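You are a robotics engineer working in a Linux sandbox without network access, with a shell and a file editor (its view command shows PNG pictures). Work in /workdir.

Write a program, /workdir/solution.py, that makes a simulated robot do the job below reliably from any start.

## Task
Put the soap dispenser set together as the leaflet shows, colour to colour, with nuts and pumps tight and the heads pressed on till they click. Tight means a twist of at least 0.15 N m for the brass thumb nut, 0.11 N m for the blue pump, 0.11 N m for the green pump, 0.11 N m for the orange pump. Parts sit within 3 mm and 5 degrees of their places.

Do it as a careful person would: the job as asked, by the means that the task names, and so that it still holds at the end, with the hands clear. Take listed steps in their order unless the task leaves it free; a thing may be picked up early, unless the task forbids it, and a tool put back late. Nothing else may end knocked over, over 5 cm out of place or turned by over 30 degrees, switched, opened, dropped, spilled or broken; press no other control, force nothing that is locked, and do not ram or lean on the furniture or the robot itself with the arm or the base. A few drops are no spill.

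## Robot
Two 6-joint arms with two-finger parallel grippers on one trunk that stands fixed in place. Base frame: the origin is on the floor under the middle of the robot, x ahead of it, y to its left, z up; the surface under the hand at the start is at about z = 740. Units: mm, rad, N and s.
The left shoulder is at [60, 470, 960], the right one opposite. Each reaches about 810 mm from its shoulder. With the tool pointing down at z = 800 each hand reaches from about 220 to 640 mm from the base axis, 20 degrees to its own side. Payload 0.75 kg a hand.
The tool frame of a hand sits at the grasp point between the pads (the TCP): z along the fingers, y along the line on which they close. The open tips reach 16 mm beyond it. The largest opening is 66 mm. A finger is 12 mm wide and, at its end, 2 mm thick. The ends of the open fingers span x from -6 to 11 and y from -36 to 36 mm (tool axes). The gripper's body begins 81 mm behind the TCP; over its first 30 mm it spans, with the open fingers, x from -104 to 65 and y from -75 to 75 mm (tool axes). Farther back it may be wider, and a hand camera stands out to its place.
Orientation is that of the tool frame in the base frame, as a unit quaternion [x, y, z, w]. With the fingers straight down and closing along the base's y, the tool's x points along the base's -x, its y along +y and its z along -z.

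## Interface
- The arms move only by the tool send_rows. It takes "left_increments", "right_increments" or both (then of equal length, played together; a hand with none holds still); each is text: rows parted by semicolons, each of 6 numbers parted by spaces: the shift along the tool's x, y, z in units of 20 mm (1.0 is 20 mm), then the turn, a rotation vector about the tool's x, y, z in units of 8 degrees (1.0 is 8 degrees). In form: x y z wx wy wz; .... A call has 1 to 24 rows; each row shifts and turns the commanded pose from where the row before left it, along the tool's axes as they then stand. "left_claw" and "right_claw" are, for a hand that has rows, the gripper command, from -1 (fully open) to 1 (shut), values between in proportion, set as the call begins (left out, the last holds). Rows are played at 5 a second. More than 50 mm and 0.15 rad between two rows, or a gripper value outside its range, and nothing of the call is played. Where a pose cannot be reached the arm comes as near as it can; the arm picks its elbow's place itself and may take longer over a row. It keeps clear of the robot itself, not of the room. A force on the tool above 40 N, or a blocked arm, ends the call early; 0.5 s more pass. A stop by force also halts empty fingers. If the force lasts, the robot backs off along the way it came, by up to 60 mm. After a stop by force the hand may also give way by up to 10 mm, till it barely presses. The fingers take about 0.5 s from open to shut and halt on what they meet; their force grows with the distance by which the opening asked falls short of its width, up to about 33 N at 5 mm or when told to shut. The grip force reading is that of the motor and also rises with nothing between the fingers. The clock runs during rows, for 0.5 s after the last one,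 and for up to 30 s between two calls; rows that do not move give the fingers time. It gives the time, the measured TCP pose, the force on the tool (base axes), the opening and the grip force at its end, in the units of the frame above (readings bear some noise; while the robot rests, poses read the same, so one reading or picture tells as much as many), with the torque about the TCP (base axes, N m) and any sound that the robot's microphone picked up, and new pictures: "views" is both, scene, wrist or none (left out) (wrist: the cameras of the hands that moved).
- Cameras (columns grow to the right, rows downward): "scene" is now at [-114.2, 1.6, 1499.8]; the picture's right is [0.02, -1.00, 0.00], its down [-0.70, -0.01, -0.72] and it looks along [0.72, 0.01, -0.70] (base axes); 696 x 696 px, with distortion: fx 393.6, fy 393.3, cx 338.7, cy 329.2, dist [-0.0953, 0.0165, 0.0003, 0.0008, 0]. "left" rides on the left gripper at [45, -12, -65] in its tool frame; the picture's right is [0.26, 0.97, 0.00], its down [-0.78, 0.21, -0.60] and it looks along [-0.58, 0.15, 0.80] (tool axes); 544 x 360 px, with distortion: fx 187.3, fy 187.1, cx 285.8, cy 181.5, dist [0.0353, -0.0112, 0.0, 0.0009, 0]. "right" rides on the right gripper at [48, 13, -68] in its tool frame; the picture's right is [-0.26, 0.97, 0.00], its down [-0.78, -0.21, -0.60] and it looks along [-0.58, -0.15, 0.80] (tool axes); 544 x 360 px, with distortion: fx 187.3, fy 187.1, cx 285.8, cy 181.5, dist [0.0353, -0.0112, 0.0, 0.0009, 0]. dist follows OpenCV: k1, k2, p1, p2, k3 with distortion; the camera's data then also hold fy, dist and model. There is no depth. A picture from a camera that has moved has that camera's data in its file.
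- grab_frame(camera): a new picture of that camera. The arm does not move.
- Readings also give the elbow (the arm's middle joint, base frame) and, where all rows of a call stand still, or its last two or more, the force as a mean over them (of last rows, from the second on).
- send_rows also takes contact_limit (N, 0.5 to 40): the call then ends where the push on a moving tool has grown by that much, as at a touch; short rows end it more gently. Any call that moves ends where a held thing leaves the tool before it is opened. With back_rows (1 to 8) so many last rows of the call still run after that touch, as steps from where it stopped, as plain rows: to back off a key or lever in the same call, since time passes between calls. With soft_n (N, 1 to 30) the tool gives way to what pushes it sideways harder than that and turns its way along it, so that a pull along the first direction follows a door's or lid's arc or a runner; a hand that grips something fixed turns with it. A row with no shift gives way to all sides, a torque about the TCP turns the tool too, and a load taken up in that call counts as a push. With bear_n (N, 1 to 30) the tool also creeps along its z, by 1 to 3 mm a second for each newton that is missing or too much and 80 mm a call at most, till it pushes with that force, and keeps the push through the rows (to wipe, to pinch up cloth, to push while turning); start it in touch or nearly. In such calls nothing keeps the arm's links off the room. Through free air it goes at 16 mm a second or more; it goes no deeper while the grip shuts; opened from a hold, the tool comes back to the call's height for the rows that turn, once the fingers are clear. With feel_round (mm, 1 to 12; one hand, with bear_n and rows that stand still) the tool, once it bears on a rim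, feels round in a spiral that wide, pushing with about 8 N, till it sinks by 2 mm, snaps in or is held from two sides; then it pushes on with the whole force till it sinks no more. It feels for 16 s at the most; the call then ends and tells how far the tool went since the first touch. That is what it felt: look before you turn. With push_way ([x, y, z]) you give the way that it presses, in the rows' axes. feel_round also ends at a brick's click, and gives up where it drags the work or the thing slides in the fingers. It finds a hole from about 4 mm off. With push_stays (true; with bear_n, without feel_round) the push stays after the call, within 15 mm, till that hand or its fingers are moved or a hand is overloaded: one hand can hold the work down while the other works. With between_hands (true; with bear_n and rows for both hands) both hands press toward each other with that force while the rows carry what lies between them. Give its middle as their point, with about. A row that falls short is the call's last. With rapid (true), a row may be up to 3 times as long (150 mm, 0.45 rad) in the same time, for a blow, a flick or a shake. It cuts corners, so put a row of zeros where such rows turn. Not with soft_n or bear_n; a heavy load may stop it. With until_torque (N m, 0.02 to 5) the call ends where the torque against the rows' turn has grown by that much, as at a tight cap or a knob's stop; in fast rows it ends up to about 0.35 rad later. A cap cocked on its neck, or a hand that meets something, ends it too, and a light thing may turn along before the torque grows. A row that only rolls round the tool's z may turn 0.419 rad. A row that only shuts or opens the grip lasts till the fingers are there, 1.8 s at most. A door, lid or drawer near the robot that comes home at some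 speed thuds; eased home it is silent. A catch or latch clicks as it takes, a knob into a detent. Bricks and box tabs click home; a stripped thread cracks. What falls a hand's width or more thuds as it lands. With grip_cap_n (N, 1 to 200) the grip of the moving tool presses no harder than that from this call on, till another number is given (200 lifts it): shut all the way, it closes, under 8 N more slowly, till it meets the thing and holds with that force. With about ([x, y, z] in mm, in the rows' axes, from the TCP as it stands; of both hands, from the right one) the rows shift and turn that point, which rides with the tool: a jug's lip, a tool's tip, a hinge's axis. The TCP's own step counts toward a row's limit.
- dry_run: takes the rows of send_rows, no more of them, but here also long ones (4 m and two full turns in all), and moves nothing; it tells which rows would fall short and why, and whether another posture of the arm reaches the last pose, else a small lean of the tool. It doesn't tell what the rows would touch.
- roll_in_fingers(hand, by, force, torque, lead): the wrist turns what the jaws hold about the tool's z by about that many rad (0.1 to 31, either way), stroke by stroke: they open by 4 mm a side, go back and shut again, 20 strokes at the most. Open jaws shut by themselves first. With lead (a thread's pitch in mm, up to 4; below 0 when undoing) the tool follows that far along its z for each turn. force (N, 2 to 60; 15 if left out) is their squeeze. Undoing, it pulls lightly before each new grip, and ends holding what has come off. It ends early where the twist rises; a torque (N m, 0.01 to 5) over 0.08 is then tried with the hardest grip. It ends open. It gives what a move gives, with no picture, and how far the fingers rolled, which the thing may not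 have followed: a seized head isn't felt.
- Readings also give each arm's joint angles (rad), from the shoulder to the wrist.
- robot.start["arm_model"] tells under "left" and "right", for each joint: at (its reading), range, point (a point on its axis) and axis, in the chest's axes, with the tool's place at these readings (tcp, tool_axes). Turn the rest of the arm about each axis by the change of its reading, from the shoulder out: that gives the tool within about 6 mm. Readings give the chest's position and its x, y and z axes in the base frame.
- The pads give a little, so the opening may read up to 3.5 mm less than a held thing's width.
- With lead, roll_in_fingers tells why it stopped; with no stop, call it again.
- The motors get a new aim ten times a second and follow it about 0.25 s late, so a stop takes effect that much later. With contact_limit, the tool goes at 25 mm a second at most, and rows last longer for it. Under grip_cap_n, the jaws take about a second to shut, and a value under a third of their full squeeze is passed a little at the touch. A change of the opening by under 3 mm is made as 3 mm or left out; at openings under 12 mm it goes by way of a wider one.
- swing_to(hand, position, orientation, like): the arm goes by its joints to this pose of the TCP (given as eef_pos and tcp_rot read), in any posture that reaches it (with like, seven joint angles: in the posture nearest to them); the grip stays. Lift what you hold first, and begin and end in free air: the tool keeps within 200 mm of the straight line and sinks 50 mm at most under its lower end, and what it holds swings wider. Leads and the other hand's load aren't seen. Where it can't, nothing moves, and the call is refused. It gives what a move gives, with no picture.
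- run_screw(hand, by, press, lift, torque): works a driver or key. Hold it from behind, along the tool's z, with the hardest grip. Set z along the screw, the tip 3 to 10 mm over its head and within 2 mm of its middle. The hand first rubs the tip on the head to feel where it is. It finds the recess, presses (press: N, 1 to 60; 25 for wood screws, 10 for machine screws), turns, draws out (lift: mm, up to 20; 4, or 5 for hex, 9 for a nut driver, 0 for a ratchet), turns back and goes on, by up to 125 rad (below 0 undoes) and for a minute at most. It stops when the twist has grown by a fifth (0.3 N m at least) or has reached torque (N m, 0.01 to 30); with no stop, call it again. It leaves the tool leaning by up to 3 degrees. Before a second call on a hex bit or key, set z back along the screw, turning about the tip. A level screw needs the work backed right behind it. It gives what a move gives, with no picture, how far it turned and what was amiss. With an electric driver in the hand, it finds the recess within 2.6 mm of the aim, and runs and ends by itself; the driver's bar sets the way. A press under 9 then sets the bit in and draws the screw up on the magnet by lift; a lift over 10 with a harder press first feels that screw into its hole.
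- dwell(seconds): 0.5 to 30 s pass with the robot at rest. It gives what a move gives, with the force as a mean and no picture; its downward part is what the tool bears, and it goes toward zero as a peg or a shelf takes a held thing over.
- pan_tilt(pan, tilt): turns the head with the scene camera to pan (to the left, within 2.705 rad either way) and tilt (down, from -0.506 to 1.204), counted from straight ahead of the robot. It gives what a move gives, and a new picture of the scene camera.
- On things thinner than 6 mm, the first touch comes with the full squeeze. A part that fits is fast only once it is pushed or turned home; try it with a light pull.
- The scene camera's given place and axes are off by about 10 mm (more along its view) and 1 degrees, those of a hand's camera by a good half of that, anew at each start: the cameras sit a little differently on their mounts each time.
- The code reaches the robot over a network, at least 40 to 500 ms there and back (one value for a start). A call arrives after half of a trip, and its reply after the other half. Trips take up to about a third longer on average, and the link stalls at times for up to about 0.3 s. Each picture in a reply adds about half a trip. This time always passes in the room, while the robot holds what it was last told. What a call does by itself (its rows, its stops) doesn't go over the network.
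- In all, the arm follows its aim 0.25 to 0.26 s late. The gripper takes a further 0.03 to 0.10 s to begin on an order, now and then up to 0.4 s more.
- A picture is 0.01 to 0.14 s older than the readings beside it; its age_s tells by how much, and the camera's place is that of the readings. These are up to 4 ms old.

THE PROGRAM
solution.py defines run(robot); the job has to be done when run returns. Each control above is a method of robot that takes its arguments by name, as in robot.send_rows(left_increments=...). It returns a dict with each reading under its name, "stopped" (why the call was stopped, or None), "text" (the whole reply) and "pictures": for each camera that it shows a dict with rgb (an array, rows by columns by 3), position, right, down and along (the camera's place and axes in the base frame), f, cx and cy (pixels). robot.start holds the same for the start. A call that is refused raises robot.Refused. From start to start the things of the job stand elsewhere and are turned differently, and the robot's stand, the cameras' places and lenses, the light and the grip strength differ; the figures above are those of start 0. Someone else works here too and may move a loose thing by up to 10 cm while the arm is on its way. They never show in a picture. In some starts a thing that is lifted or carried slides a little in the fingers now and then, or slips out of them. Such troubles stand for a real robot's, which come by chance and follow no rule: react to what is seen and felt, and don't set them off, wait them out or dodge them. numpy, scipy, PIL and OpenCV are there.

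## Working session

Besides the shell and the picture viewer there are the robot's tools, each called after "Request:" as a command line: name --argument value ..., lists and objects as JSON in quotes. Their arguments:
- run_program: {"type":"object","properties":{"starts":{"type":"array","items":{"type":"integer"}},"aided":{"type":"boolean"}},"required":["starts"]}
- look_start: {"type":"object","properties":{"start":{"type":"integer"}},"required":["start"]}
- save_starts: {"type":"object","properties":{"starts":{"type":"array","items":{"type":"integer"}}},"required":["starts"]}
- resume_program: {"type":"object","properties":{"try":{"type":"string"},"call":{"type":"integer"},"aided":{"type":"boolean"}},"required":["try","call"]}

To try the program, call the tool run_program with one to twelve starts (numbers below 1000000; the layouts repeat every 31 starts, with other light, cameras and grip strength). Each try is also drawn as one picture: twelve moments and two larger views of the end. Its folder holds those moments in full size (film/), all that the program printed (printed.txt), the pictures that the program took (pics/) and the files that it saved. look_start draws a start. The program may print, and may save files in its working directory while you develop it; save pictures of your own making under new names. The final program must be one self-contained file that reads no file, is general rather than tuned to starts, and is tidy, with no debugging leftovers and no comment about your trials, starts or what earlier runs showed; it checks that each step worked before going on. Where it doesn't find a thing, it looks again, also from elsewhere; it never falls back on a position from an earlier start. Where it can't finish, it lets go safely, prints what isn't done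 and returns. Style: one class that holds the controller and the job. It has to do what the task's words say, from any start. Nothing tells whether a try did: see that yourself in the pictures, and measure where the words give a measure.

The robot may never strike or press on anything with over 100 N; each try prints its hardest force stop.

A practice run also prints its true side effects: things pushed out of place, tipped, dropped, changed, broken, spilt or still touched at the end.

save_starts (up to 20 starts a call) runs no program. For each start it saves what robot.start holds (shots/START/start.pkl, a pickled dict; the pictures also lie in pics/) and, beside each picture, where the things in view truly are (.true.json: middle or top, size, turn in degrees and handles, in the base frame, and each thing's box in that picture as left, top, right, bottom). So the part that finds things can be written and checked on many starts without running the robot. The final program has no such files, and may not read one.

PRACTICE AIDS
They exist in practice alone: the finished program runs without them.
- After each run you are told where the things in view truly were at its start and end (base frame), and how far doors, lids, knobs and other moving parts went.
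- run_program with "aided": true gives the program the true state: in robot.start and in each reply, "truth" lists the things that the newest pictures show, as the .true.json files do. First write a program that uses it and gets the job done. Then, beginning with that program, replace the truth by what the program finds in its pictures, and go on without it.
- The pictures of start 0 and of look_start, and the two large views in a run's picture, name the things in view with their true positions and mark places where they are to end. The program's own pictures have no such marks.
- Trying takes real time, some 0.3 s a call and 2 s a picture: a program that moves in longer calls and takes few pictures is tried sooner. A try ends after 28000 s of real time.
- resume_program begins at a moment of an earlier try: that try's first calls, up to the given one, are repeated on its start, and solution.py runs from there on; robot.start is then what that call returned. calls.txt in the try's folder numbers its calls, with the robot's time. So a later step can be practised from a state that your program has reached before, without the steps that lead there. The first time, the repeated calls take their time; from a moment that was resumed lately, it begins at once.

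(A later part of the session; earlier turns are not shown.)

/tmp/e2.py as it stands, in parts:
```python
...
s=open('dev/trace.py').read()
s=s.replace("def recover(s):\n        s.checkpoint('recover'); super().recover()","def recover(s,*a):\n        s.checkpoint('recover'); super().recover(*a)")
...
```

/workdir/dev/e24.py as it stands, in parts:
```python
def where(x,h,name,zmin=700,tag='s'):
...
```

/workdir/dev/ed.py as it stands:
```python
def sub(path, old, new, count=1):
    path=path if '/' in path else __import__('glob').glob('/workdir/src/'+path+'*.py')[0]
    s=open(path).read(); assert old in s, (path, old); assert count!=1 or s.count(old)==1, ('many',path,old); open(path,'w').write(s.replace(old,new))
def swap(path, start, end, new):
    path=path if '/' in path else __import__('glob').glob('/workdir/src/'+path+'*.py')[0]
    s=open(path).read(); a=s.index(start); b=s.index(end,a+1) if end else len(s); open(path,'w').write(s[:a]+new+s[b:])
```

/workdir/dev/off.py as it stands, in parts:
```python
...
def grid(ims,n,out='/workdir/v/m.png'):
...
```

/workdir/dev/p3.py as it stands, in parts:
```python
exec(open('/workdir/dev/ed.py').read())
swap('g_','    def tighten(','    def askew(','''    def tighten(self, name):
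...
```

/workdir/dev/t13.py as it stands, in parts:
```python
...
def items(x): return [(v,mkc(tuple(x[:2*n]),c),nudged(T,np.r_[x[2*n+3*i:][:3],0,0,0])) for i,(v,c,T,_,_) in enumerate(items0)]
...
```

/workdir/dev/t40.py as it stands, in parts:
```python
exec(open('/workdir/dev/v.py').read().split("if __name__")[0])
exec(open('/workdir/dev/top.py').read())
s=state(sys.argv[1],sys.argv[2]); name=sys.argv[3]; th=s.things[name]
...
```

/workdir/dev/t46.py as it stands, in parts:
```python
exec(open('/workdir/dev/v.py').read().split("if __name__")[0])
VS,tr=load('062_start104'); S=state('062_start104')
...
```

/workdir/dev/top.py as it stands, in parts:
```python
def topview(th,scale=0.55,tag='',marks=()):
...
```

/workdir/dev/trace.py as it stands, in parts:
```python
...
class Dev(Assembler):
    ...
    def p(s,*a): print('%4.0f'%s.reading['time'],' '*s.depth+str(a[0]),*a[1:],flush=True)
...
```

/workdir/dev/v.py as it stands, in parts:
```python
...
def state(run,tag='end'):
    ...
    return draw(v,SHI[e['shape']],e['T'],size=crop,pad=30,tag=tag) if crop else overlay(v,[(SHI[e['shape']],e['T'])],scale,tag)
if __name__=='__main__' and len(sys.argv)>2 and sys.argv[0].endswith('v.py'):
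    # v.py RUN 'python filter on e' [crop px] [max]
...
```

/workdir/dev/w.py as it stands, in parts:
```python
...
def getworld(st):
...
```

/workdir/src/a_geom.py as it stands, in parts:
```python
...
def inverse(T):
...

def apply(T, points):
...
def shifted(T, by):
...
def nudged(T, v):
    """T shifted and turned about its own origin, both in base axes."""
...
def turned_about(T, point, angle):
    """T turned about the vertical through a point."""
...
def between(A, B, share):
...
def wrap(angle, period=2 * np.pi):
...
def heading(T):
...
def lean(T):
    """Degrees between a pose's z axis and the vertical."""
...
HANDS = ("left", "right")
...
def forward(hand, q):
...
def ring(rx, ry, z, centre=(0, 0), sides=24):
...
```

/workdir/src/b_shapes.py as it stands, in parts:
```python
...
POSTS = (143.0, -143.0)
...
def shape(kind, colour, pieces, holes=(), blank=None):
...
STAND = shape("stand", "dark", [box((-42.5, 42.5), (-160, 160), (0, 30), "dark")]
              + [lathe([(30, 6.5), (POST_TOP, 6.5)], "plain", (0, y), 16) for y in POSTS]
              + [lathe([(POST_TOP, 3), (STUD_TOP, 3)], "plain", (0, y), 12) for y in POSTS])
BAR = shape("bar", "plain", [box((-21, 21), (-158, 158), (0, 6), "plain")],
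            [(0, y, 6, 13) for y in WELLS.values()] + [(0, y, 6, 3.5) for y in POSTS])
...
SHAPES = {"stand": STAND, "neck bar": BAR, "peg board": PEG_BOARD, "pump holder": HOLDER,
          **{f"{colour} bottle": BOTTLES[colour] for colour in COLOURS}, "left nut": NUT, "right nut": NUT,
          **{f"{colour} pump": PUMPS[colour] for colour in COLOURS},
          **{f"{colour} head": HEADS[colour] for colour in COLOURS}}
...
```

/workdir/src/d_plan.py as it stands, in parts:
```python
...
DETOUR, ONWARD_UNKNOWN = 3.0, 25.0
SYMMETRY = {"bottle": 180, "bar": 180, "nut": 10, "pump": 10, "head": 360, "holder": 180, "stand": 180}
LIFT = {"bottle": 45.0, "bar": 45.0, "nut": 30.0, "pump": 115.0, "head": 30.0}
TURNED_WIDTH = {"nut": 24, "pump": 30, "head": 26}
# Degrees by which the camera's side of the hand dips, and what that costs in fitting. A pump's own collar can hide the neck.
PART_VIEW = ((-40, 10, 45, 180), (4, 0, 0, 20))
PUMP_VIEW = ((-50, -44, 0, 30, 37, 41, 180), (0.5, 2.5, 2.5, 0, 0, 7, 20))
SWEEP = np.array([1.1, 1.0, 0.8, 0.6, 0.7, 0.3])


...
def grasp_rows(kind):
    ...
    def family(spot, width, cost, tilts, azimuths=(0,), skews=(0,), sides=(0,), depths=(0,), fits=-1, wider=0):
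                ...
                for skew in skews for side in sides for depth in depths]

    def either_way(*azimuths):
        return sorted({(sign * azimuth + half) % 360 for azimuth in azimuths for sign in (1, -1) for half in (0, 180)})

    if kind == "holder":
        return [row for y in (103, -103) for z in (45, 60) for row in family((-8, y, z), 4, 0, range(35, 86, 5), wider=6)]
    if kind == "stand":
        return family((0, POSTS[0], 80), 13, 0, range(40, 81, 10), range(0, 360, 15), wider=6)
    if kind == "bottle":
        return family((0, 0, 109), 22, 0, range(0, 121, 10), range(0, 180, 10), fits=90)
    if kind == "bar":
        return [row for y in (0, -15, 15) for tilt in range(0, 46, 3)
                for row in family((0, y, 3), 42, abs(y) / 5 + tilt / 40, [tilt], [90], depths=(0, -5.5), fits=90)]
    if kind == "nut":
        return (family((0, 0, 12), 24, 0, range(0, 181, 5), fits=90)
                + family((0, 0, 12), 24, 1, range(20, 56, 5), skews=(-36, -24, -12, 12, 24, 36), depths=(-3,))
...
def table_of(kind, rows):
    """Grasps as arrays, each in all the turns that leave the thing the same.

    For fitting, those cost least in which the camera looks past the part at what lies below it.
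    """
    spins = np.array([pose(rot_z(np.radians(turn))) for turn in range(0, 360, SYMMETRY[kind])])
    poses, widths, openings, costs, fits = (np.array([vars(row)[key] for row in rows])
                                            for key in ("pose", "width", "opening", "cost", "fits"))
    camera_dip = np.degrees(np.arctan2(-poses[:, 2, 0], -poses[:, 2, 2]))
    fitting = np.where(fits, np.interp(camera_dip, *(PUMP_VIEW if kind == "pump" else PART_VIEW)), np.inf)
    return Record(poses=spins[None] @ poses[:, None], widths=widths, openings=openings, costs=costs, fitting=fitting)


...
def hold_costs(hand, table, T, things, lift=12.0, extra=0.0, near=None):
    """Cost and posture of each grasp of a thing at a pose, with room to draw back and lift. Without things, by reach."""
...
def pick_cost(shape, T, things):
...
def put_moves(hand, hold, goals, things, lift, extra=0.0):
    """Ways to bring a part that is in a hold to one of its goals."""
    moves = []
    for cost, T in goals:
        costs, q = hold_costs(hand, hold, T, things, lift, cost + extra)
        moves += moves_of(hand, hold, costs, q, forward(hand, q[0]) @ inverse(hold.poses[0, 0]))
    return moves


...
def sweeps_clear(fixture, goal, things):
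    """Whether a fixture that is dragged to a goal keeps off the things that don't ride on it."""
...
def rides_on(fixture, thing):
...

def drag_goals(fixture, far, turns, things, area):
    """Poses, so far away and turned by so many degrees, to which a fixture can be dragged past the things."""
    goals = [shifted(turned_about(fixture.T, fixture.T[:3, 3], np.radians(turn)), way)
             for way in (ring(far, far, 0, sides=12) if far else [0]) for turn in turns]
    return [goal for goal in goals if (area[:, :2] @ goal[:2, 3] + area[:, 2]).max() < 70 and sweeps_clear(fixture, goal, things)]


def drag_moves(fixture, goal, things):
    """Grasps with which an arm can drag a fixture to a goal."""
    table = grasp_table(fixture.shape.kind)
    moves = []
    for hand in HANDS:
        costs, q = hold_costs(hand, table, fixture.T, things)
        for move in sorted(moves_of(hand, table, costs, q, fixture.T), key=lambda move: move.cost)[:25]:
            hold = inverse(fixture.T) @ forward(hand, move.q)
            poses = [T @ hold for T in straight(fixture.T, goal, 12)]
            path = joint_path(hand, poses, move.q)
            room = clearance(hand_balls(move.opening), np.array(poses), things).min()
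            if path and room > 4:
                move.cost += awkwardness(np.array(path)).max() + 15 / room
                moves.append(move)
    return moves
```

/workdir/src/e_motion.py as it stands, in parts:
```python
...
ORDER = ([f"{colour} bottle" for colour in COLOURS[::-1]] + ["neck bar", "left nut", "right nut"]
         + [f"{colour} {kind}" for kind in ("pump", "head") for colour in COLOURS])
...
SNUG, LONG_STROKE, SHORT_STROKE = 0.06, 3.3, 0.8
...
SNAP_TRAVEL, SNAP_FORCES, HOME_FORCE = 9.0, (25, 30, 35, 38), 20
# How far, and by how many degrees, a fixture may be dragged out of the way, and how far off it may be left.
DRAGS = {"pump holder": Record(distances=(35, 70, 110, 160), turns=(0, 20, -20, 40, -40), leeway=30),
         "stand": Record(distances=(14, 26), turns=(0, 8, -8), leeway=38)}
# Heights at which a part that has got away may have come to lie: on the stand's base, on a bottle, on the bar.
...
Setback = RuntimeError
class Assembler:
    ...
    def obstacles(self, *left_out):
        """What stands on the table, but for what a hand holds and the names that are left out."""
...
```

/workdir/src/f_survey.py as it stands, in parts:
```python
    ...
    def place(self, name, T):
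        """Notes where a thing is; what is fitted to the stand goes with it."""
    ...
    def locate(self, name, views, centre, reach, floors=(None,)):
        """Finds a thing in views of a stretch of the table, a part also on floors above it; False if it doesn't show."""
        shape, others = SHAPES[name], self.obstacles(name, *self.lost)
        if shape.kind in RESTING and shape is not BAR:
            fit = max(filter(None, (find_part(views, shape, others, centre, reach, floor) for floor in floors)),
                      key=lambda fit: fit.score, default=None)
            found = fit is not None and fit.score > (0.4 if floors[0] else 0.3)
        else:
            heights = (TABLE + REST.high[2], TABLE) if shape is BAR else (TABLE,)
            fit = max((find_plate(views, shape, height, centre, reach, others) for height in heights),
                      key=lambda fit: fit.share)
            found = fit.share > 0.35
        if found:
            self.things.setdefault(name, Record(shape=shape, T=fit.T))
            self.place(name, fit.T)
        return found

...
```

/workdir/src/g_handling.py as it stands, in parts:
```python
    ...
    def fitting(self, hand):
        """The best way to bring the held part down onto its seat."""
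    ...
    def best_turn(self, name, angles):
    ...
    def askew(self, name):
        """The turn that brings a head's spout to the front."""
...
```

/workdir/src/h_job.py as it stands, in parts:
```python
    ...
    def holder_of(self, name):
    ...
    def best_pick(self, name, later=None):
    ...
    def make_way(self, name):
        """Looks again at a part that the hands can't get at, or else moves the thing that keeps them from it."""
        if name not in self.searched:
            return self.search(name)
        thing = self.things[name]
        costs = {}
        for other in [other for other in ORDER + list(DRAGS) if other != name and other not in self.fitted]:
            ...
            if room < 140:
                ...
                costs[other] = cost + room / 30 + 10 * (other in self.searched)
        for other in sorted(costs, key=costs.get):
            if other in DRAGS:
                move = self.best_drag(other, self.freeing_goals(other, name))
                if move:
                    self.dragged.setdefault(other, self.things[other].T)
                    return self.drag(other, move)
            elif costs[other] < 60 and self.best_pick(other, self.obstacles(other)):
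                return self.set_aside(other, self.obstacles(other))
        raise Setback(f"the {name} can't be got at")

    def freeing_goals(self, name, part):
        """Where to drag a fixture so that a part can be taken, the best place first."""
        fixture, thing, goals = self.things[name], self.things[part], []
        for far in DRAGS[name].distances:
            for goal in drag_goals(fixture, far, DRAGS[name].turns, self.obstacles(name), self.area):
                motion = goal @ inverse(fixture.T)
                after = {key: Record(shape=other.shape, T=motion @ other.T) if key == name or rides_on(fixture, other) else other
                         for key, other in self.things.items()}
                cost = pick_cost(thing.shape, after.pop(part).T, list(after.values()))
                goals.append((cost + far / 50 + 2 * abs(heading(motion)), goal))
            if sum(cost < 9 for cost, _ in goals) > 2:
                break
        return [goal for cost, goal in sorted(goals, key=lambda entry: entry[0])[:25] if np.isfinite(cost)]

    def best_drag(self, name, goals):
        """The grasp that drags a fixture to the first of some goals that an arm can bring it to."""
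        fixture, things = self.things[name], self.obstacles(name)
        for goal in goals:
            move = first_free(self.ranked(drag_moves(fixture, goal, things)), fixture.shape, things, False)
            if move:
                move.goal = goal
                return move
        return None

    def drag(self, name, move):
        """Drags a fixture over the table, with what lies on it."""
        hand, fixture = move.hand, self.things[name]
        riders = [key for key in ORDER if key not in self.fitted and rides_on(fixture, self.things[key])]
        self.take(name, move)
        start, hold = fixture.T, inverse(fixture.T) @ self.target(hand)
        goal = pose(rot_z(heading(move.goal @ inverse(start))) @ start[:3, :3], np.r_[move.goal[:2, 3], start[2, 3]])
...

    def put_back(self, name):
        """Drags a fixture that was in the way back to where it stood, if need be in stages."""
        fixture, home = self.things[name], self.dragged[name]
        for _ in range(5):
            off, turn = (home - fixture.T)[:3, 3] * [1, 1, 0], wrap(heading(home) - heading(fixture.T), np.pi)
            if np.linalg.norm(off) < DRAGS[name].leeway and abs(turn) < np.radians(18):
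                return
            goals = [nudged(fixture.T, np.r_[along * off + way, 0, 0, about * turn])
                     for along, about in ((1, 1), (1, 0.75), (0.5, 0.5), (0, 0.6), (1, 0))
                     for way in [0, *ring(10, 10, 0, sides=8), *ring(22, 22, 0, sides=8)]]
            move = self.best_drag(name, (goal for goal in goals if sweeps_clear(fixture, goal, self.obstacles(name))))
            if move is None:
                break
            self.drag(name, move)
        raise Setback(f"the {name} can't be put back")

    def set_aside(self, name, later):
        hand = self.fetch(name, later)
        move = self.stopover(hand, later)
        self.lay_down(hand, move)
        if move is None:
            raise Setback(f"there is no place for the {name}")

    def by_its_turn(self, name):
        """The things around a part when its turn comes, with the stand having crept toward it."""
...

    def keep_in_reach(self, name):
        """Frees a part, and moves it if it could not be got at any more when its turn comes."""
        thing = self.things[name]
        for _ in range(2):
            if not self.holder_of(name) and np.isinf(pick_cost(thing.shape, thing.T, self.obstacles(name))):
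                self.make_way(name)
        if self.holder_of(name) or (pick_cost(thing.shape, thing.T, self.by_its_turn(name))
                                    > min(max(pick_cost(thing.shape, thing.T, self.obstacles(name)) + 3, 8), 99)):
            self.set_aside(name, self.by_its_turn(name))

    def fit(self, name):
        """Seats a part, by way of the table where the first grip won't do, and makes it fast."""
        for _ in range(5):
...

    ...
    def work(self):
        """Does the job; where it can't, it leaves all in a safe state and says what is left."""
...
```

View /workdir/v/m.png

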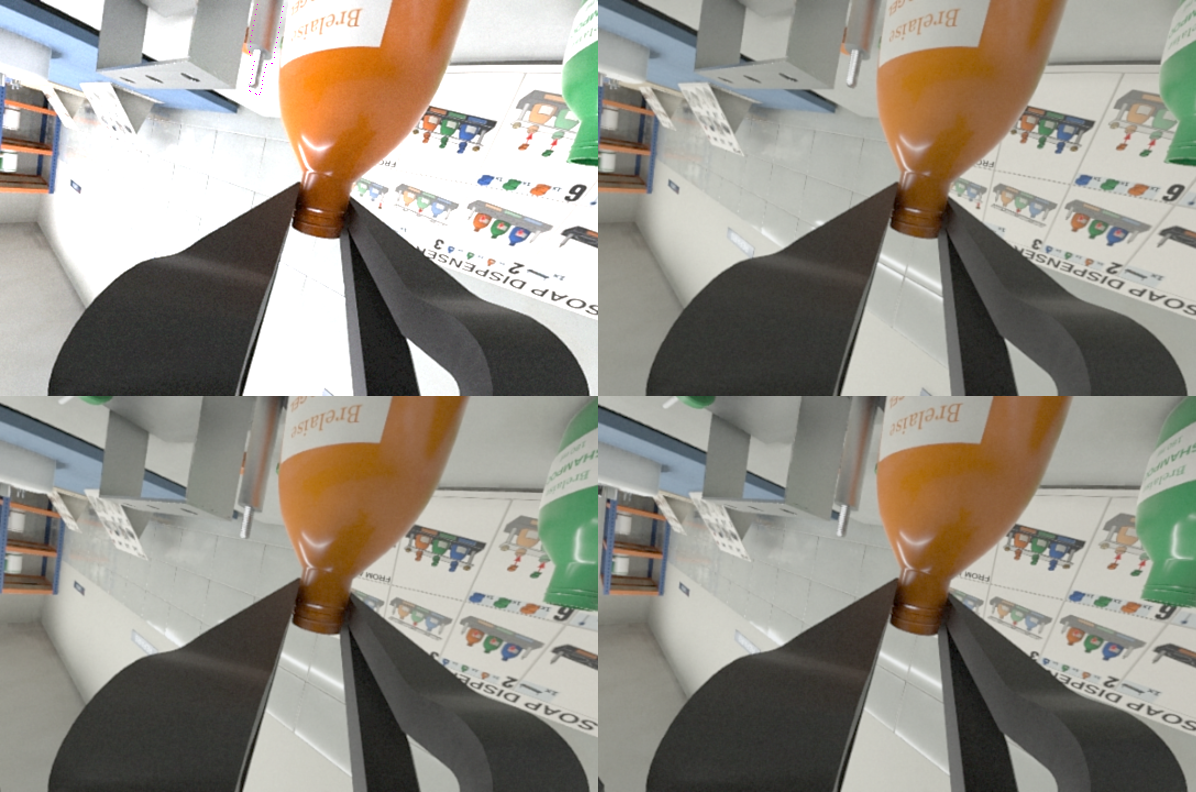

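```bash
cd /workdir && grep -v "refit\| grip \|peck\|turn " runs/063_start128/trace.txt | cut -c1-140 | head -75
```

```text
 188 MAKE_WAY blue pump
 188  SEARCH blue pump
 235   found blue pump [ 3.2 -1.1 -1.9] l87/88
 235 MAKE_WAY blue pump
 235  DRAG pump holder right c1 w4 tilt45 e1.83
 235   REACH_FOR pump holder right c1 w4 tilt45 e1.83
 259   SEARCH pump holder
 275    found pump holder [ 3.4 -1.  -0.8] l0/0
 275   SEARCH green pump
 290    found green pump [ 3.7 -0.1 -0.7] l82/81
 290 MAKE_WAY green pump
 290  SEARCH green pump
 306   found green pump [ 3.6 -0.1 -1.2] l81/81
 306 MAKE_WAY green pump
 306  DRAG pump holder right c1 w4 tilt45 e2.08
 306   REACH_FOR pump holder right c1 w4 tilt45 e2.08
 331   SEARCH pump holder
 349    found pump holder [ 3.4 -0.7 -0.8] l0/0
 349 MAKE_WAY orange head
 349  SEARCH orange head
 395   found orange head [ 3.1  0.1 -0.1] l0/0
 395 REACH_FOR orange head left c19 w26 tilt38 e0.77
 417 LAY_DOWN left left c10 w26 tilt14 e1.30
 432  SEARCH orange head
 448   found orange head [ 2.7 -0.2 -0.1] l29/29
 448 REACH_FOR orange bottle left c1 w22 tilt20 e2.42
 463 SEAT orange bottle left c1 w22 tilt20 e1.02
 479  LEAVE left orange bottle
 483 DONE orange bottle [ 0.  0. 70.] yaw 0.0 tilt 0 stand [518.0, 150.0] -90.0 bottle -90.0 real 566
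 483 REACH_FOR green bottle left c1 w22 tilt30 e1.07
 495 SEAT green bottle left c1 w22 tilt30 e1.52
 511  LEAVE left green bottle
 514 DONE green bottle [ 0. -1. 70.] yaw 2.0 tilt 0 stand [518.0, 150.0] -90.0 bottle -88.0 real 600
 514 REACH_FOR blue bottle left c1 w22 tilt10 e1.83
 527 SEAT blue bottle left c1 w22 tilt9 e1.27
 546  LEAVE left blue bottle
 550 DONE blue bottle [ 0.  0. 70.] yaw 2.0 tilt 0 stand [518.0, 150.0] -90.0 bottle -88.0 real 654
 550 REACH_FOR neck bar left c3 w42 tilt12 e1.85
 563 SEAT neck bar left c1 w42 tilt12 e1.10
 567  PEEK left stand
 592  LEAVE left neck bar
 596 DONE neck bar [ -1.   0. 110.] yaw 0.0 tilt 0 stand [518.0, 150.0] -90.0 bottle  real 738
 596 REACH_FOR left nut left c3 w24 tilt10 e2.44
 611 SEAT left nut left c1 w24 tilt11 e1.56
 626  LEAVE left left nut
 630 TIGHTEN left nut
 630  REACH_FOR left nut left c2 w24 tilt0 e1.34 turn-189
 907  LEAVE left left nut
 910 DONE left nut [  0.   0. 122.] yaw 74.0 tilt 0 stand [517.0, 150.0] -90.0 bottle  real 1162
 910 REACH_FOR right nut left c3 w24 tilt35 e1.51
 925 SEAT right nut left c1 w24 tilt36 e1.13
 946  LEAVE left right nut
 950 TIGHTEN right nut
 950  REACH_FOR right nut left c11 w24 tilt40 e1.04 turn-85
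1347  LEAVE left right nut
1351 DONE right nut [  1.   -0.7 122. ] yaw 220.0 tilt 0 stand [501.0, 150.0] -96.0 bottle  real 1832
1351 MAKE_WAY blue pump
1351  SEARCH blue pump
1372   found blue pump [ 3.4 -1.  -1.5] l88/88
1372 MAKE_WAY blue pump
1372  DRAG pump holder right c1 w4 tilt45 e1.97
1372   REACH_FOR pump holder right c1 w4 tilt45 e1.97
1399   SEARCH pump holder
1416    found pump holder [ 4.  -0.2 -1. ] l0/0
1416   SEARCH green pump
1431    found green pump [ 4.  -0.6 -1.3] l88/88
1431 MAKE_WAY blue pump
SETBACK the blue pump can't be got at
1431 RECOVER blue pump
1436 MAKE_WAY blue pump
SETBACK the blue pump can't be got at
1436 RECOVER blue pump
1441 MAKE_WAY blue pump
SETBACK the blue pump can't be got at
1441 RECOVER blue pump
```

```bash
cd /workdir && cat > dev/tv.py <<'E'
# tv.py RUN:TAG ... : top views of states
exec(open('/workdir/dev/v.py').read().split("if __name__")[0]); exec(open('/workdir/dev/top.py').read())
ims=[]
for a in sys.argv[1:]:
    run,tag=a.split(':'); S=state(run,tag); im=topview(S.things,.55 if len(sys.argv)>2 else .85); cv2.putText(im,a,(5,18),0,.5,(0,0,255)); ims.append(im)
grid(ims,2 if len(ims)>1 else 1)
E
ls runs/063_start128 runs/063_start132 | grep state | tr '\n' ' '; python dev/tv.py 063_start128:keep_in_reach_left_nut 063_start128:fit_blue_pump 063_start128:end 063_start132:keep_in_reach_left_nut 063_start132:keep_in_reach_green_head 063_start132:end
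```

```text
state_00187.7_keep_in_reach_blue_pump.pkl state_00187.7_keep_in_reach_left_nut.pkl state_00187.7_keep_in_reach_right_nut.pkl state_00290.4_keep_in_reach_green_pump.pkl state_00348.6_keep_in_reach_blue_head.pkl state_00348.6_keep_in_reach_green_head.pkl state_00348.6_keep_in_reach_orange_head.pkl state_00348.6_keep_in_reach_orange_pump.pkl state_00447.9_fit_orange_bottle.pkl state_00482.6_fit_green_bottle.pkl state_00514.2_fit_blue_bottle.pkl state_00549.7_fit_neck_bar.pkl state_00595.8_fit_left_nut.pkl state_00910.1_fit_right_nut.pkl state_01350.8_fit_blue_pump.pkl state_01430.8_recover.pkl state_01435.7_recover.pkl state_01440.7_recover.pkl state_01445.9_recover.pkl state_01451.4_recover.pkl state_01455.9_recover.pkl state_01460.6_recover.pkl state_01470.5_rest_arms_.pkl state_01473.1_put_back_pump_holder.pkl state_01658.8_recover.pkl state_01857.4_recover.pkl state_01864.5_recover.pkl state_02063.8_recover.pkl state_02250.0_recover.pkl state_02437.9_recover.pkl state_02511.9_recover.pkl state_02708.4_rest_arms_.pkl state_02711.6_end.pkl state_00180.5_keep_in_reach_left_nut.pkl state_00180.5_keep_in_reach_right_nut.pkl state_00627.8_recover.pkl state_00700.7_recover.pkl state_00716.7_recover.pkl state_00781.5_keep_in_reach_blue_pump.pkl state_00945.3_recover.pkl state_00982.2_keep_in_reach_green_pump.pkl state_01115.4_keep_in_reach_blue_head.pkl state_01115.4_keep_in_reach_green_head.pkl state_01115.4_keep_in_reach_orange_pump.pkl state_01146.7_recover.pkl state_01221.2_recover.pkl state_01226.3_recover.pkl state_01229.7_recover.pkl state_01233.0_recover.pkl state_01236.2_recover.pkl state_01239.5_recover.pkl state_01246.1_rest_arms_.pkl state_01248.4_put_back_pump_holder.pkl state_01248.4_put_back_stand.pkl state_01332.9_rest_arms_.pkl state_01335.9_end.pkl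 
```

View /workdir/v/m.png

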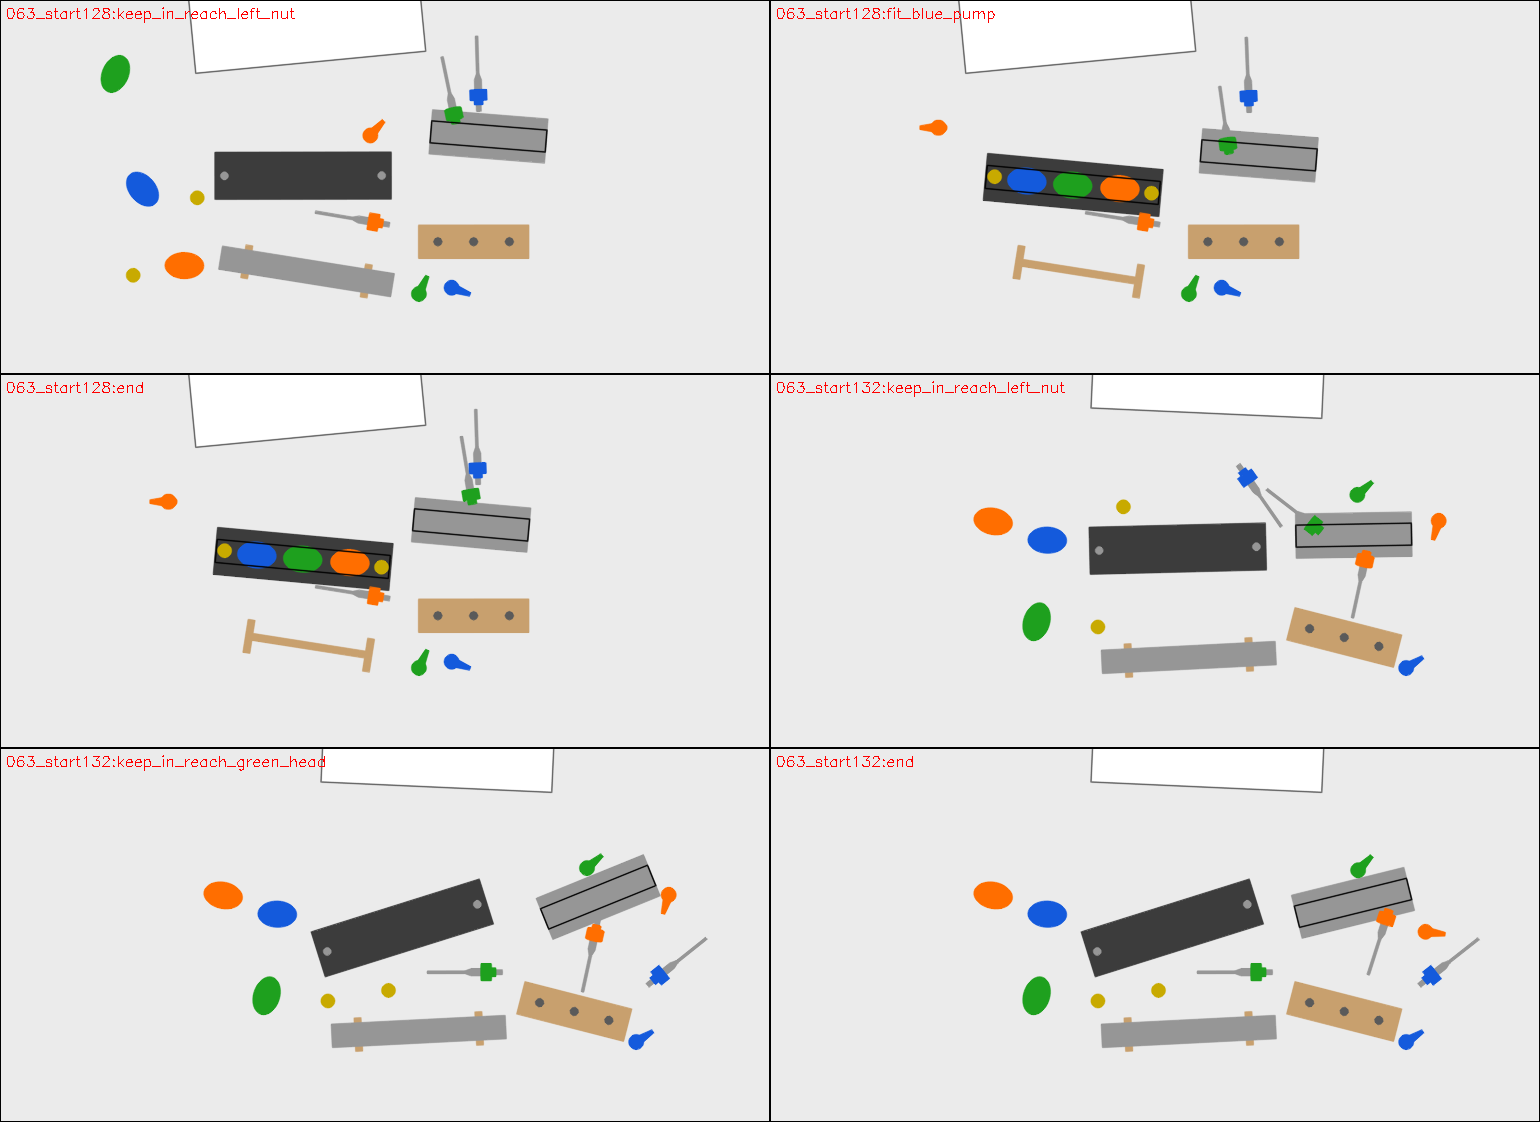

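```bash
cd /workdir && grep -v "refit\| grip \|peck\|turn " runs/063_start132/trace.txt | cut -c1-120 | head -84 | paste - - | cut -c1-200; cat dev/t25.py dev/t40.py dev/w.py
```

```text
 180 MAKE_WAY right nut	 180  SEARCH right nut
 246   found right nut [ 4.1 11.4 -1.8] l0/0	 246 MAKE_WAY right nut
 246  DRAG stand right c1 w13 tilt40 e1.21	 246   REACH_FOR stand right c1 w13 tilt40 e1.21
 266   SEARCH stand	 308    found stand [ 5.5 10.3  0.1] l0/0
 308 MAKE_WAY right nut	 308  DRAG stand right c1 w13 tilt40 e1.20
 308   REACH_FOR stand right c1 w13 tilt40 e1.20	 331   SEARCH stand
 375    found stand [ 5.3  9.1 -0.8] l0/0	 375 MAKE_WAY right nut
 375  DRAG stand right c1 w13 tilt40 e1.19	 375   REACH_FOR stand right c1 w13 tilt40 e1.19
 399   SEARCH stand	 439    found stand [ 5.8 10.  -0.9] l0/0
 439 MAKE_WAY right nut	 439  DRAG stand right c1 w13 tilt40 e1.18
 439   REACH_FOR stand right c1 w13 tilt40 e1.18	 458   SEARCH stand
 501    found stand [ 5.  10.3 -0.4] l0/0	 501 MAKE_WAY right nut
 501  DRAG stand right c1 w13 tilt40 e1.16	 501   REACH_FOR stand right c1 w13 tilt40 e1.16
 522   SEARCH stand	 566    found stand [ 5.7  9.7 -1. ] l0/0
 566 MAKE_WAY right nut	 566  DRAG stand left c1 w13 tilt40 e1.12
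 566   REACH_FOR stand left c1 w13 tilt40 e1.12	 591   SEARCH stand
 628    found stand [ 5.2  9.4 -1. ] l0/0	SETBACK the right nut can't be got at
 628 RECOVER right nut	 630 REACH_FOR right nut left c14 w24 tilt30 e0.81
 652 LAY_DOWN left	 666  SEARCH right nut
 701   found right nut [ 3.3 11.9 -0.4] l0/0	SETBACK there is no place for the right nut
 701 RECOVER right nut	 703 REACH_FOR right nut left c15 w24 tilt35 e0.92
SETBACK there is no room to take the right nut that way	 717 RECOVER right nut
 722 REACH_FOR right nut left c20 w24 tilt30 e0.75	 740 LAY_DOWN left left c9 w24 tilt31 e1.51
 752  SEARCH right nut	 782   found right nut [3.1 7.5 1.9] l0/0
 782 MAKE_WAY blue pump	 782  SEARCH blue pump
 800   found blue pump [ 7.   8.9 -0.9] l88/88	 800 MAKE_WAY blue pump
 800  DRAG stand left c1 w13 tilt40 e1.16	 800   REACH_FOR stand left c1 w13 tilt40 e1.16
 826   SEARCH stand	 864    found stand [ 5.4  8.5 -0.8] l0/0
 864 MAKE_WAY blue pump	 864  DRAG pump holder right c2 w4 tilt65 e2.30
 864   REACH_FOR pump holder right c2 w4 tilt65 e2.30	 889   SEARCH pump holder
 909    found pump holder [10.7  8.8 -1.1] l0/0	 909   SEARCH green pump
 923    found green pump [10.2 10.  -3.8] l88/88	 923 REACH_FOR blue pump right c23 w4 tilt22 e0.67
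SETBACK the blue pump has slipped in the fingers	 945 RECOVER blue pump
 952 LAY_DOWN right right c8 w4 tilt7 e1.80	 969  SEARCH blue pump
 982   found blue pump [13.1  6.1 -2.3] l88/88	 982 MAKE_WAY green pump
 982  SEARCH green pump	1003   found green pump [ 9.2 10.1 -4.7] l86/88
1003 MAKE_WAY green pump	1003  DRAG stand left c1 w13 tilt40 e1.16
1003   REACH_FOR stand left c1 w13 tilt40 e1.16	1034   SEARCH stand
1068    found stand [ 4.7  9.5 -0.1] l0/0	1068 REACH_FOR green pump right c19 w4 tilt21 e0.83
1084 LAY_DOWN right right c11 w4 tilt17 e1.13	1099  SEARCH green pump
1115   found green pump [6.1 7.8 0. ] l88/88	1115 MAKE_WAY green head
1115  SEARCH green head	1131   found green head [11.5 10.3  0.6] l0/0
exec(open('/workdir/dev/w.py').read())
import time
class Fake(Assembler):
    def __init__(s,th):
        s.things=th; s.arms={h:Record(held=None) for h in HANDS}; s.fitted=[]; s.failed=[]; s.dragged={}; s.lost=set(); s.searched=set()
        s.homes={n:t.T for n,t in th.items()}; s.area=ConvexHull([apply(t.T,t.shape.middle)[:2] for t in s.obstacles('leaflet')]).equations
    def drag(s,name,m):
        f=s.things[name]; mo=m.goal@inverse(f.T); r=[k for k in ORDER if rides_on(f,s.things[k])]
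        print('  drag',name,(m.goal-f.T)[:2,3].round(),np.degrees(heading(mo)).round(),m.hand,'c%.0f'%m.cost,r)
        for k in r+[name]: s.things[k].T=mo@s.things[k].T
    def search(s,name): s.searched.add(name)
    def set_aside(s,name,later):
        m=s.best_pick(name,later); print('  aside',name,m and '%s c%.0f w%d'%(m.hand,m.cost,m.width))
        if m is None: s.make_way(name); return s.set_aside(name,later)
        s.things[name].T=shifted(s.things[name].T,(0,3000,0))
for n in map(int,sys.argv[1:]):
    t0=time.time(); x=Fake(getworld(n)); print(n)
    try:
        for name in ORDER[4:]: x.searched=set(); x.keep_in_reach(name)
        for k in ORDER: x.things[k].T=x.seat_of(k)
        x.fitted=list(ORDER)
        for k in x.dragged: x.put_back(k)
    except Setback as e: print(' ',e)
    print('  t %.0f'%(time.time()-t0))
exec(open('/workdir/dev/v.py').read().split("if __name__")[0])
exec(open('/workdir/dev/top.py').read())
s=state(sys.argv[1],sys.argv[2]); name=sys.argv[3]; th=s.things[name]
x=Assembler.__new__(Assembler); vars(x).update(vars(s)); x.failed=[]
things=x.obstacles(name); tab=grasp_table(th.shape.kind)
print(th.T[:3,3].round(),lean(th.T))
for h in HANDS:
    c,q=hold_costs(h,tab,th.T,things); ok=np.isfinite(c); print(h,ok.sum(),np.unique(tab.widths[ok]),np.sort(c)[:5].round(1))
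    c,q=hold_costs(h,tab,th.T,[]); ok=np.isfinite(c); print(' free',h,ok.sum(),np.unique(tab.widths[ok]),np.sort(c)[:5].round(1))
for o in x.things:
    if o!=name:
        c=pick_cost(th.shape,th.T,x.obstacles(name,o))
        if c<pick_cost(th.shape,th.T,things)-.5: print('  without',o,round(c,1))
mv=pick_moves(th.shape,th.T,x.goals(name),things,None,s.area); print(len(mv),'moves', x.best_pick(name) is not None)
im=topview(s.things); cv2.imwrite('/workdir/v/m.png',np.array(im)[...,::-1])
exec(open('/workdir/dev/off.py').read())
exec(open('/workdir/dev/top.py').read())
def getworld(st):
    Wd=pickle.load(open('/workdir/worlds/%d.pkl'%st,'rb')); th={}
    sh={'stand':STAND,'leaflet':LEAFLET,'neck bar':BAR,'peg board':PEG_BOARD,'pump holder':HOLDER}
    for n,T in Wd.items():
        c=n.split()[0]
        if n in sh: th[n]=Record(shape=sh[n],T=T)
        elif 'nut' in n: th[n]=Record(shape=NUT,T=T)
        elif 'bottle' in n: th[c+' bottle']=Record(shape=BOTTLES[c],T=T)
        elif 'head' in n: th[c+' head']=Record(shape=HEADS[c],T=T)
        else: th[n]=Record(shape=PUMPS[c],T=T)
    a,b=sorted([th.pop('nut1'),th.pop('nut2')],key=lambda t:-t.T[1,3]); th['left nut'],th['right nut']=a,b
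    th['rest']=Record(shape=REST,T=up(th['neck bar'].T,-16)); return th
def goals(th,n):
    T=th['stand'].T@pose(None,(0,*SEATS[n]))
    return [(abs(wrap(a,360))/120,T@pose(rot_z(np.radians(180+a)))) for a in range(0,360,30)] if 'head' in n else [(0,T)]
def desc(m):
    if m is None: return 'NONE'
    tool=forward(m.hand,m.q); return '%s%s %.0f w%d t%d'%(m.hand[0],'' if m.direct else '+',m.cost,m.width,180-lean(tool))
ORDER=[c+' bottle' for c in COLOURS[::-1]]+['neck bar','left nut','right nut']+[c+' '+k for k in('pump','head') for c in COLOURS]
def area_of(th): return ConvexHull([apply(t.T,t.shape.middle)[:2] for n,t in th.items() if n!='leaflet']).equations
```

```bash
cd /workdir && python dev/t40.py 063_start153 end "neck bar"; grep -n "found neck bar" runs/063_start153/trace.txt | tail -2;  python dev/t40.py 063_start132 end "green head"; python dev/t40.py 063_start132 keep_in_reach_left_nut "green head"; python dev/t40.py 063_start132 keep_in_reach_left_nut "right nut";  python dev/t40.py 063_start132 keep_in_reach_left_nut "blue pump"
```

```text
[198. 120. 739.] 0.0
left 0 [] [inf inf inf inf inf]
 free left 0 [] [inf inf inf inf inf]
right 0 [] [inf inf inf inf inf]
 free right 0 [] [inf inf inf inf inf]
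0 moves False
178: 869   found neck bar [ 1.6 -0.2  0.4] l0/0
224:1048   found neck bar [-196.1 -417.7   -0.5] l0/0
[ 619. -369.  740.] 0.12075427392754456
left 0 [] [inf inf inf inf inf]
 free left 0 [] [inf inf inf inf inf]
right 0 [] [inf inf inf inf inf]
 free right 570 [10 26 48] [0.8 0.9 0.9 0.9 0.9]
  without pump holder 1.1
0 moves False
[ 621. -367.  739.] 0.10646238828288686
left 0 [] [inf inf inf inf inf]
 free left 0 [] [inf inf inf inf inf]
right 8 [10 26] [4.4 4.4 4.6 4.6 4.8]
 free right 499 [10 26 48] [0.9 0.9 0.9 0.9 0.9]
  without pump holder 1.2
8 moves True
[599.  58. 740.] 0.015635840190628268
left 0 [] [inf inf inf inf inf]
 free left 40 [24] [2.  2.1 2.1 2.1 2.1]
right 0 [] [inf inf inf inf inf]
 free right 0 [] [inf inf inf inf inf]
  without stand 2.1
0 moves False
[ 644. -173.  754.] 87.29905015647176
left 0 [] [inf inf inf inf inf]
 free left 0 [] [inf inf inf inf inf]
right 9 [ 4 12 30] [2.5 2.8 2.9 3.  3.1]
 free right 164 [ 4 12 30] [1.5 1.5 1.5 1.5 1.6]
  without stand 2.3
  without pump holder 1.6
9 moves True
```

```bash
cd /workdir && cat > /tmp/e4.py <<'E'
exec(open('dev/ed.py').read())
# views
sub('d','''# Degrees by which the camera's side of the hand dips, and what that costs in fitting. A pump's own collar can hide the neck.
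PART_VIEW = ((-40, 10, 45, 180), (4, 0, 0, 20))
PUMP_VIEW = ((-50, -44, 0, 30, 37, 41, 180), (0.5, 2.5, 2.5, 0, 0, 7, 20))
''','''# Degrees by which the camera's side of the hand dips, and what that costs in fitting.
# The foot of a long part drops out of the picture, and a pump's own collar can hide the neck.
VIEWS = {"pump": ((-50, -44, 0, 30, 37, 41, 180), (0.5, 2.5, 2.5, 0, 0, 7, 20)),
         "bottle": ((-40, 10, 33, 45, 60, 180), (3, 0, 0, 4, 9, 20)), None: ((-40, 10, 45, 180), (4, 0, 0, 20))}
''')
sub('d','*(PUMP_VIEW if kind == "pump" else PART_VIEW))','*VIEWS.get(kind, VIEWS[None]))')
# stand drags
sub('d','"holder": 180, "stand": 180}','"holder": 180, "stand": 360}')
sub('d','''        return family((0, POSTS[0], 80), 13, 0, range(40, 81, 10), range(0, 360, 15), wider=6)''',
'''        return [row for y in POSTS for row in family((0, y, 80), 13, 0, range(40, 81, 10), range(0, 360, 15), wider=6)]''')
swap('d','def drag_goals','def drag_moves','''def pulled_by_post(T, post, way):
    """Where the stand ends if one of its posts is pulled: it slides lengthwise, and swings about its other half."""
    lever = 1.45 * post * T[:3, 1]
    turn = np.cross(lever, way)[2] / (lever @ lever)
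    return shifted(turned_about(T, apply(T, (0, post, 0)) - lever, turn), (way @ T[:3, 1]) * T[:3, 1])


def drag_goals(fixture, far):
    """Poses to which a fixture can be dragged by going so far."""
    T, ways = fixture.T, ring(far, far, 0, sides=12)
    if fixture.shape is STAND:
        return [pulled_by_post(T, post, way) for post in POSTS for way in ways]
    return [nudged(T, np.r_[way, 0, 0, turn]) for way in ways for turn in np.radians([0, 20, -20, 40, -40])]


''')
sub('d','''    moves = []
    for hand in HANDS:
        costs, q = hold_costs(hand, table, fixture.T, things)
''','''    pulls = np.linalg.norm(table.poses[:, 0, :, 3] @ (goal - fixture.T).T, axis=1)
    idle = np.where((fixture.shape is STAND) & (pulls < 0.7 * pulls.max()), np.inf, 0)
    moves = []
    for hand in HANDS:
        costs, q = hold_costs(hand, table, fixture.T, things, extra=idle)
''')
sub('e','''# How far, and by how many degrees, a fixture may be dragged out of the way, and how far off it may be left.
DRAGS = {"pump holder": Record(distances=(35, 70, 110, 160), turns=(0, 20, -20, 40, -40), leeway=30),
         "stand": Record(distances=(14, 26), turns=(0, 8, -8), leeway=38)}''',
'''# How far a fixture may be dragged out of the way at a time, and how far off it may be left.
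DRAGS = {"pump holder": Record(distances=(20, 40, 70, 110, 160), leeway=30), "stand": Record(distances=(16, 28, 40), leeway=38)}''')
swap('h','        for other in sorted(costs, key=costs.get):','    def best_drag','''        for other in sorted(costs, key=costs.get):
            if other in DRAGS:
                move = self.best_drag(other, self.freeing_goals(other, name))
                if move:
                    return self.clear_and_drag(other, move)
            elif costs[other] < 60 and self.best_pick(other, self.obstacles(other)):
                return self.set_aside(other, self.obstacles(other))
        raise Setback(f"the {name} can't be got at")

    def after_drag(self, name, goal, part):
        """A part's pose and the things around it, once a fixture has been dragged to a goal."""
        fixture = self.things[name]
        motion = goal @ inverse(fixture.T)
        after = {key: Record(shape=other.shape, T=motion @ other.T) if key == name or rides_on(fixture, other) else other
                 for key, other in self.things.items()}
        return after.pop(part).T, list(after.values())

    def clear_and_drag(self, name, move):
        """Drags a fixture out of the way; but first sets aside a part that it would shut in."""
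        for part in [part for part in ORDER if part not in self.fitted]:
            thing, (T, later) = self.things[part], self.after_drag(name, move.goal, part)
            if (pick_cost(thing.shape, T, later) > max(pick_cost(thing.shape, thing.T, self.obstacles(part)) + 2, 6)
                    and self.best_pick(part, later)):
                return self.set_aside(part, later)
        self.dragged.setdefault(name, self.things[name].T)
        return self.drag(name, move)

    def freeing_goals(self, name, part):
        """Where to drag a fixture so that a part can be taken, the best place first."""
        fixture, goals = self.things[name], []
        for far in DRAGS[name].distances:
            for goal in drag_goals(fixture, far):
                inside = (self.area[:, :2] @ goal[:2, 3] + self.area[:, 2]).max() < 70
                if inside and sweeps_clear(fixture, goal, self.obstacles(name)):
                    cost = pick_cost(SHAPES[part], *self.after_drag(name, goal, part))
                    goals.append((cost + far / 50 + 2 * abs(heading(goal @ inverse(fixture.T))), goal))
            if sum(cost < 6 for cost, _ in goals) > 2:
                break
        return [goal for cost, goal in sorted(goals, key=lambda entry: entry[0])[:25] if np.isfinite(cost)]

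''')
swap('h','    def put_back','    def set_aside','''    def put_back(self, name):
        """Drags a fixture that was in the way back to where it stood, if need be in stages."""
        fixture, home = self.things[name], self.dragged[name]

        def astray(T):
            return max(np.linalg.norm((home - T)[:2, 3]) / DRAGS[name].leeway,
                       abs(wrap(heading(home) - heading(T), np.pi)) / np.radians(18))

        for _ in range(5):
            if astray(fixture.T) < 1:
                return
            goals = [goal for far in DRAGS[name].distances for goal in drag_goals(fixture, far)]
            if fixture.shape is not STAND:
                back = nudged(fixture.T, np.r_[(home - fixture.T)[:2, 3], 0, 0, 0, wrap(heading(home) - heading(fixture.T), np.pi)])
                goals += [shifted(back, way) for way in [0, *ring(10, 10, 0, sides=8), *ring(22, 22, 0, sides=8)]]
            move = self.best_drag(name, (goal for goal in sorted(goals, key=astray)[:60] if astray(goal) < astray(fixture.T) - 0.25
                                         and sweeps_clear(fixture, goal, self.obstacles(name))))
            if move is None:
                break
            self.drag(name, move)
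        raise Setback(f"the {name} can't be put back")

''')
swap('h','    def keep_in_reach','    def fit(','''    def keep_in_reach(self, name):
        """Moves a part that would be hard to get at when its turn comes."""
        thing, later = self.things[name], self.by_its_turn(name)
        now = pick_cost(thing.shape, thing.T, self.obstacles(name))
        if self.holder_of(name) or pick_cost(thing.shape, thing.T, later) > np.clip(now + 3, 8, 12):
            self.set_aside(name, later)

''')
sub('f','''            found = fit.share > 0.35
''','''            found = fit.share > (0.55 if shape is BAR else 0.35)
''')
E
python /tmp/e4.py; grep -n "def set_aside" -A8 src/h_job.py
```

```text
125:    def set_aside(self, name, later):
126-        hand = self.fetch(name, later)
127-        move = self.stopover(hand, later)
128-        self.lay_down(hand, move)
129-        if move is None:
130-            raise Setback(f"there is no place for the {name}")
131-
132-    def by_its_turn(self, name):
133-        """The things around a part when its turn comes, with the stand having crept toward it."""
```

```bash
cd /workdir && cat > dev/t47.py <<'E'
# offline whole-job planner test with noise: t47.py SEED LAYOUT..
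exec(open('/workdir/dev/w.py').read())
import time,traceback
class Fake(Assembler):
    def __init__(s,th,rng):
        s.rng=rng; s.things=th; s.arms={h:Record(held=None,grip=None,hold=None) for h in HANDS}; s.fitted=[]; s.failed=[]; s.dragged={}; s.lost=set(); s.searched=set()
        s.fast=set(); s.done=[]; s.sunk=dict.fromkeys(ORDER,0.); s.log=[]; s.robot=Record(Refused=KeyError); s.trying=None
        g=np.r_[rng.normal(0,3),rng.normal(0,4),0]
        for n,t in th.items(): t.T=shifted(t.T,g); s.jog(n,1,.005)
        s.homes={n:t.T for n,t in th.items()}; s.area=ConvexHull([apply(t.T,t.shape.middle)[:2] for t in s.obstacles('leaflet')]).equations
    def jog(s,n,d,a): s.things[n].T=nudged(s.things[n].T,np.r_[s.rng.normal(0,d,2),0,0,0,s.rng.normal(0,a)])
    def drag(s,name,m):
        f=s.things[name]; r=[k for k in ORDER if k not in s.fitted and rides_on(f,s.things[k])]; T=f.T
        goal=nudged(between(T,m.goal,s.rng.uniform(.75,1.05)),np.r_[s.rng.normal(0,1.5,2),0,0,0,s.rng.normal(0,.015)]); mo=goal@inverse(T)
        s.log.append('DRAG %s %s %.0f'%(name.split()[-1],(goal-T)[:2,3].round(),np.degrees(heading(mo))))
        s.place(name,goal); s.homes[name]=goal
        for k in r: s.things[k].T=mo@s.things[k].T
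    def survey(s): pass
    def search(s,name): s.searched.add(name); s.lost.discard(name); s.jog(name,.7,.005)
    def free_hands(s): pass
    def park(s,h): pass
    def pick_up(s,name,m):
        s.trying=m; a=s.arms[m.hand]; a.held=name; a.grip=inverse(m.grasp); a.hold=Record(move=m)
        if m.cost>15: s.log.append('pick %s c%.0f w%d'%(name,m.cost,m.width))
    def lay_down(s,hand,m):
        a=s.arms[hand]; n=a.held; s.log.append(('lay ' if m else 'LAYBACK ')+n); m=m or a.hold.move; s.things[n].T=m.T; a.held=None; s.jog(n,3,.05)
    def seat(s,name,m):
        s.arms[m.hand].held=None; s.fitted.append(name); s.things[name].T=m.T
        if m.cost>8: s.log.append('seat %s c%.0f'%(name,m.cost))
    def tighten(s,name):
        m=s.best_turn(name,[-LONG_STROKE]); s.fast.add(name)
        if m.cost>9: s.log.append('turn %s c%.0f t%.0f a%.0f'%(name,m.cost,180-lean(forward(m.hand,m.q)),np.degrees(m.angle)))
    def press_on(s,name): s.best_turn(name,[.2,-.2]); s.fast.add(name)
    def face_front(s,name): s.best_turn(name,[s.askew(name)+.2])
print_=print
def one(n):
    t0=time.time(); x=Fake(getworld(n),np.random.default_rng(1000*int(sys.argv[1])+n))
    globals()['print']=lambda *a:x.log.append('!'+str(a[0]))
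    try: x.work()
    except Exception: x.log.append(traceback.format_exc()[-600:])
    print_(n,'t%.0f'%(time.time()-t0),'; '.join(x.log).replace('orange','o').replace('green','g').replace('blue','b'),flush=True)
from multiprocessing import Pool
with Pool(2) as p: p.map(one,list(map(int,sys.argv[2:])),1)
E
sed -i '/^ORDER=/d' dev/w.py; export OMP_NUM_THREADS=1 OPENBLAS_NUM_THREADS=1; time python dev/t47.py 1 4 8 0 12
```

```text
4 t56 DRAG holder [-75.  -0.] 1; lay b pump; DRAG holder [  0. -36.] -35; pick g pump c34 w30; lay g pump; pick o head c19 w26; lay o head; turn right nut c11 t40 a-95; lay g pump; turn o pump c10 t30 a-142; DRAG holder [67. 31.] 30; !The set is put together.
8 t71 DRAG stand [-7. -1.] 6; pick right nut c16 w24; lay right nut; lay b pump; turn b pump c10 t30 a-113; lay g head; DRAG holder [-10.  17.] 38; lay g pump; turn g pump c10 t30 a-113; lay o pump; DRAG holder [  7. -16.] -38; !The set is put together.
0 t42 DRAG holder [ -1. 132.] -0; pick o pump c17 w30; lay o pump; turn right nut c9 t40 a-113; lay b pump; turn b pump c9 t30 a-142; lay g pump; turn g pump c13 t30 a-85; turn o pump c13 t42 a-95; lay b head; DRAG holder [   2. -102.] -0; DRAG holder [  1. -26.] 0; !The set is put together.
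Still running in the background as job /tmp/bash_jobs.1000/8358b9acfdf7 (pid 28308).
```

```bash
cd /workdir && kill -- -$(cat /tmp/bash_jobs.1000/8358b9acfdf7/pid); sed -i 's/^print_=print/print_=print\nimport os\nclass Log(list):\n    def append(s,x):\n        list.append(s,x)\n        if os.environ.get("V"): print_(time.strftime("%M:%S"),x,flush=True)/; s/s.log=\[\]/s.log=Log()/' dev/t47.py; export OMP_NUM_THREADS=1 OPENBLAS_NUM_THREADS=1; V=1 timeout 120 python dev/t47.py 1 12; python - <<'E'
exec(open('/workdir/dev/w.py').read())
cv2.imwrite('/workdir/v/m.png',np.hstack([topview(getworld(n),.55,str(n)) for n in (12,13)]))
E
```

```text
00:59 DRAG holder [-16.  -9.] 1
01:01 lay green pump
01:06 lay orange pump
01:13 lay blue pump
01:16 turn orange pump c10 t30 a-142
01:25 lay blue head
01:46 lay orange head
02:07 lay orange head
02:23 lay orange head
02:39 lay orange head
02:39 !the green head can't be got at
```

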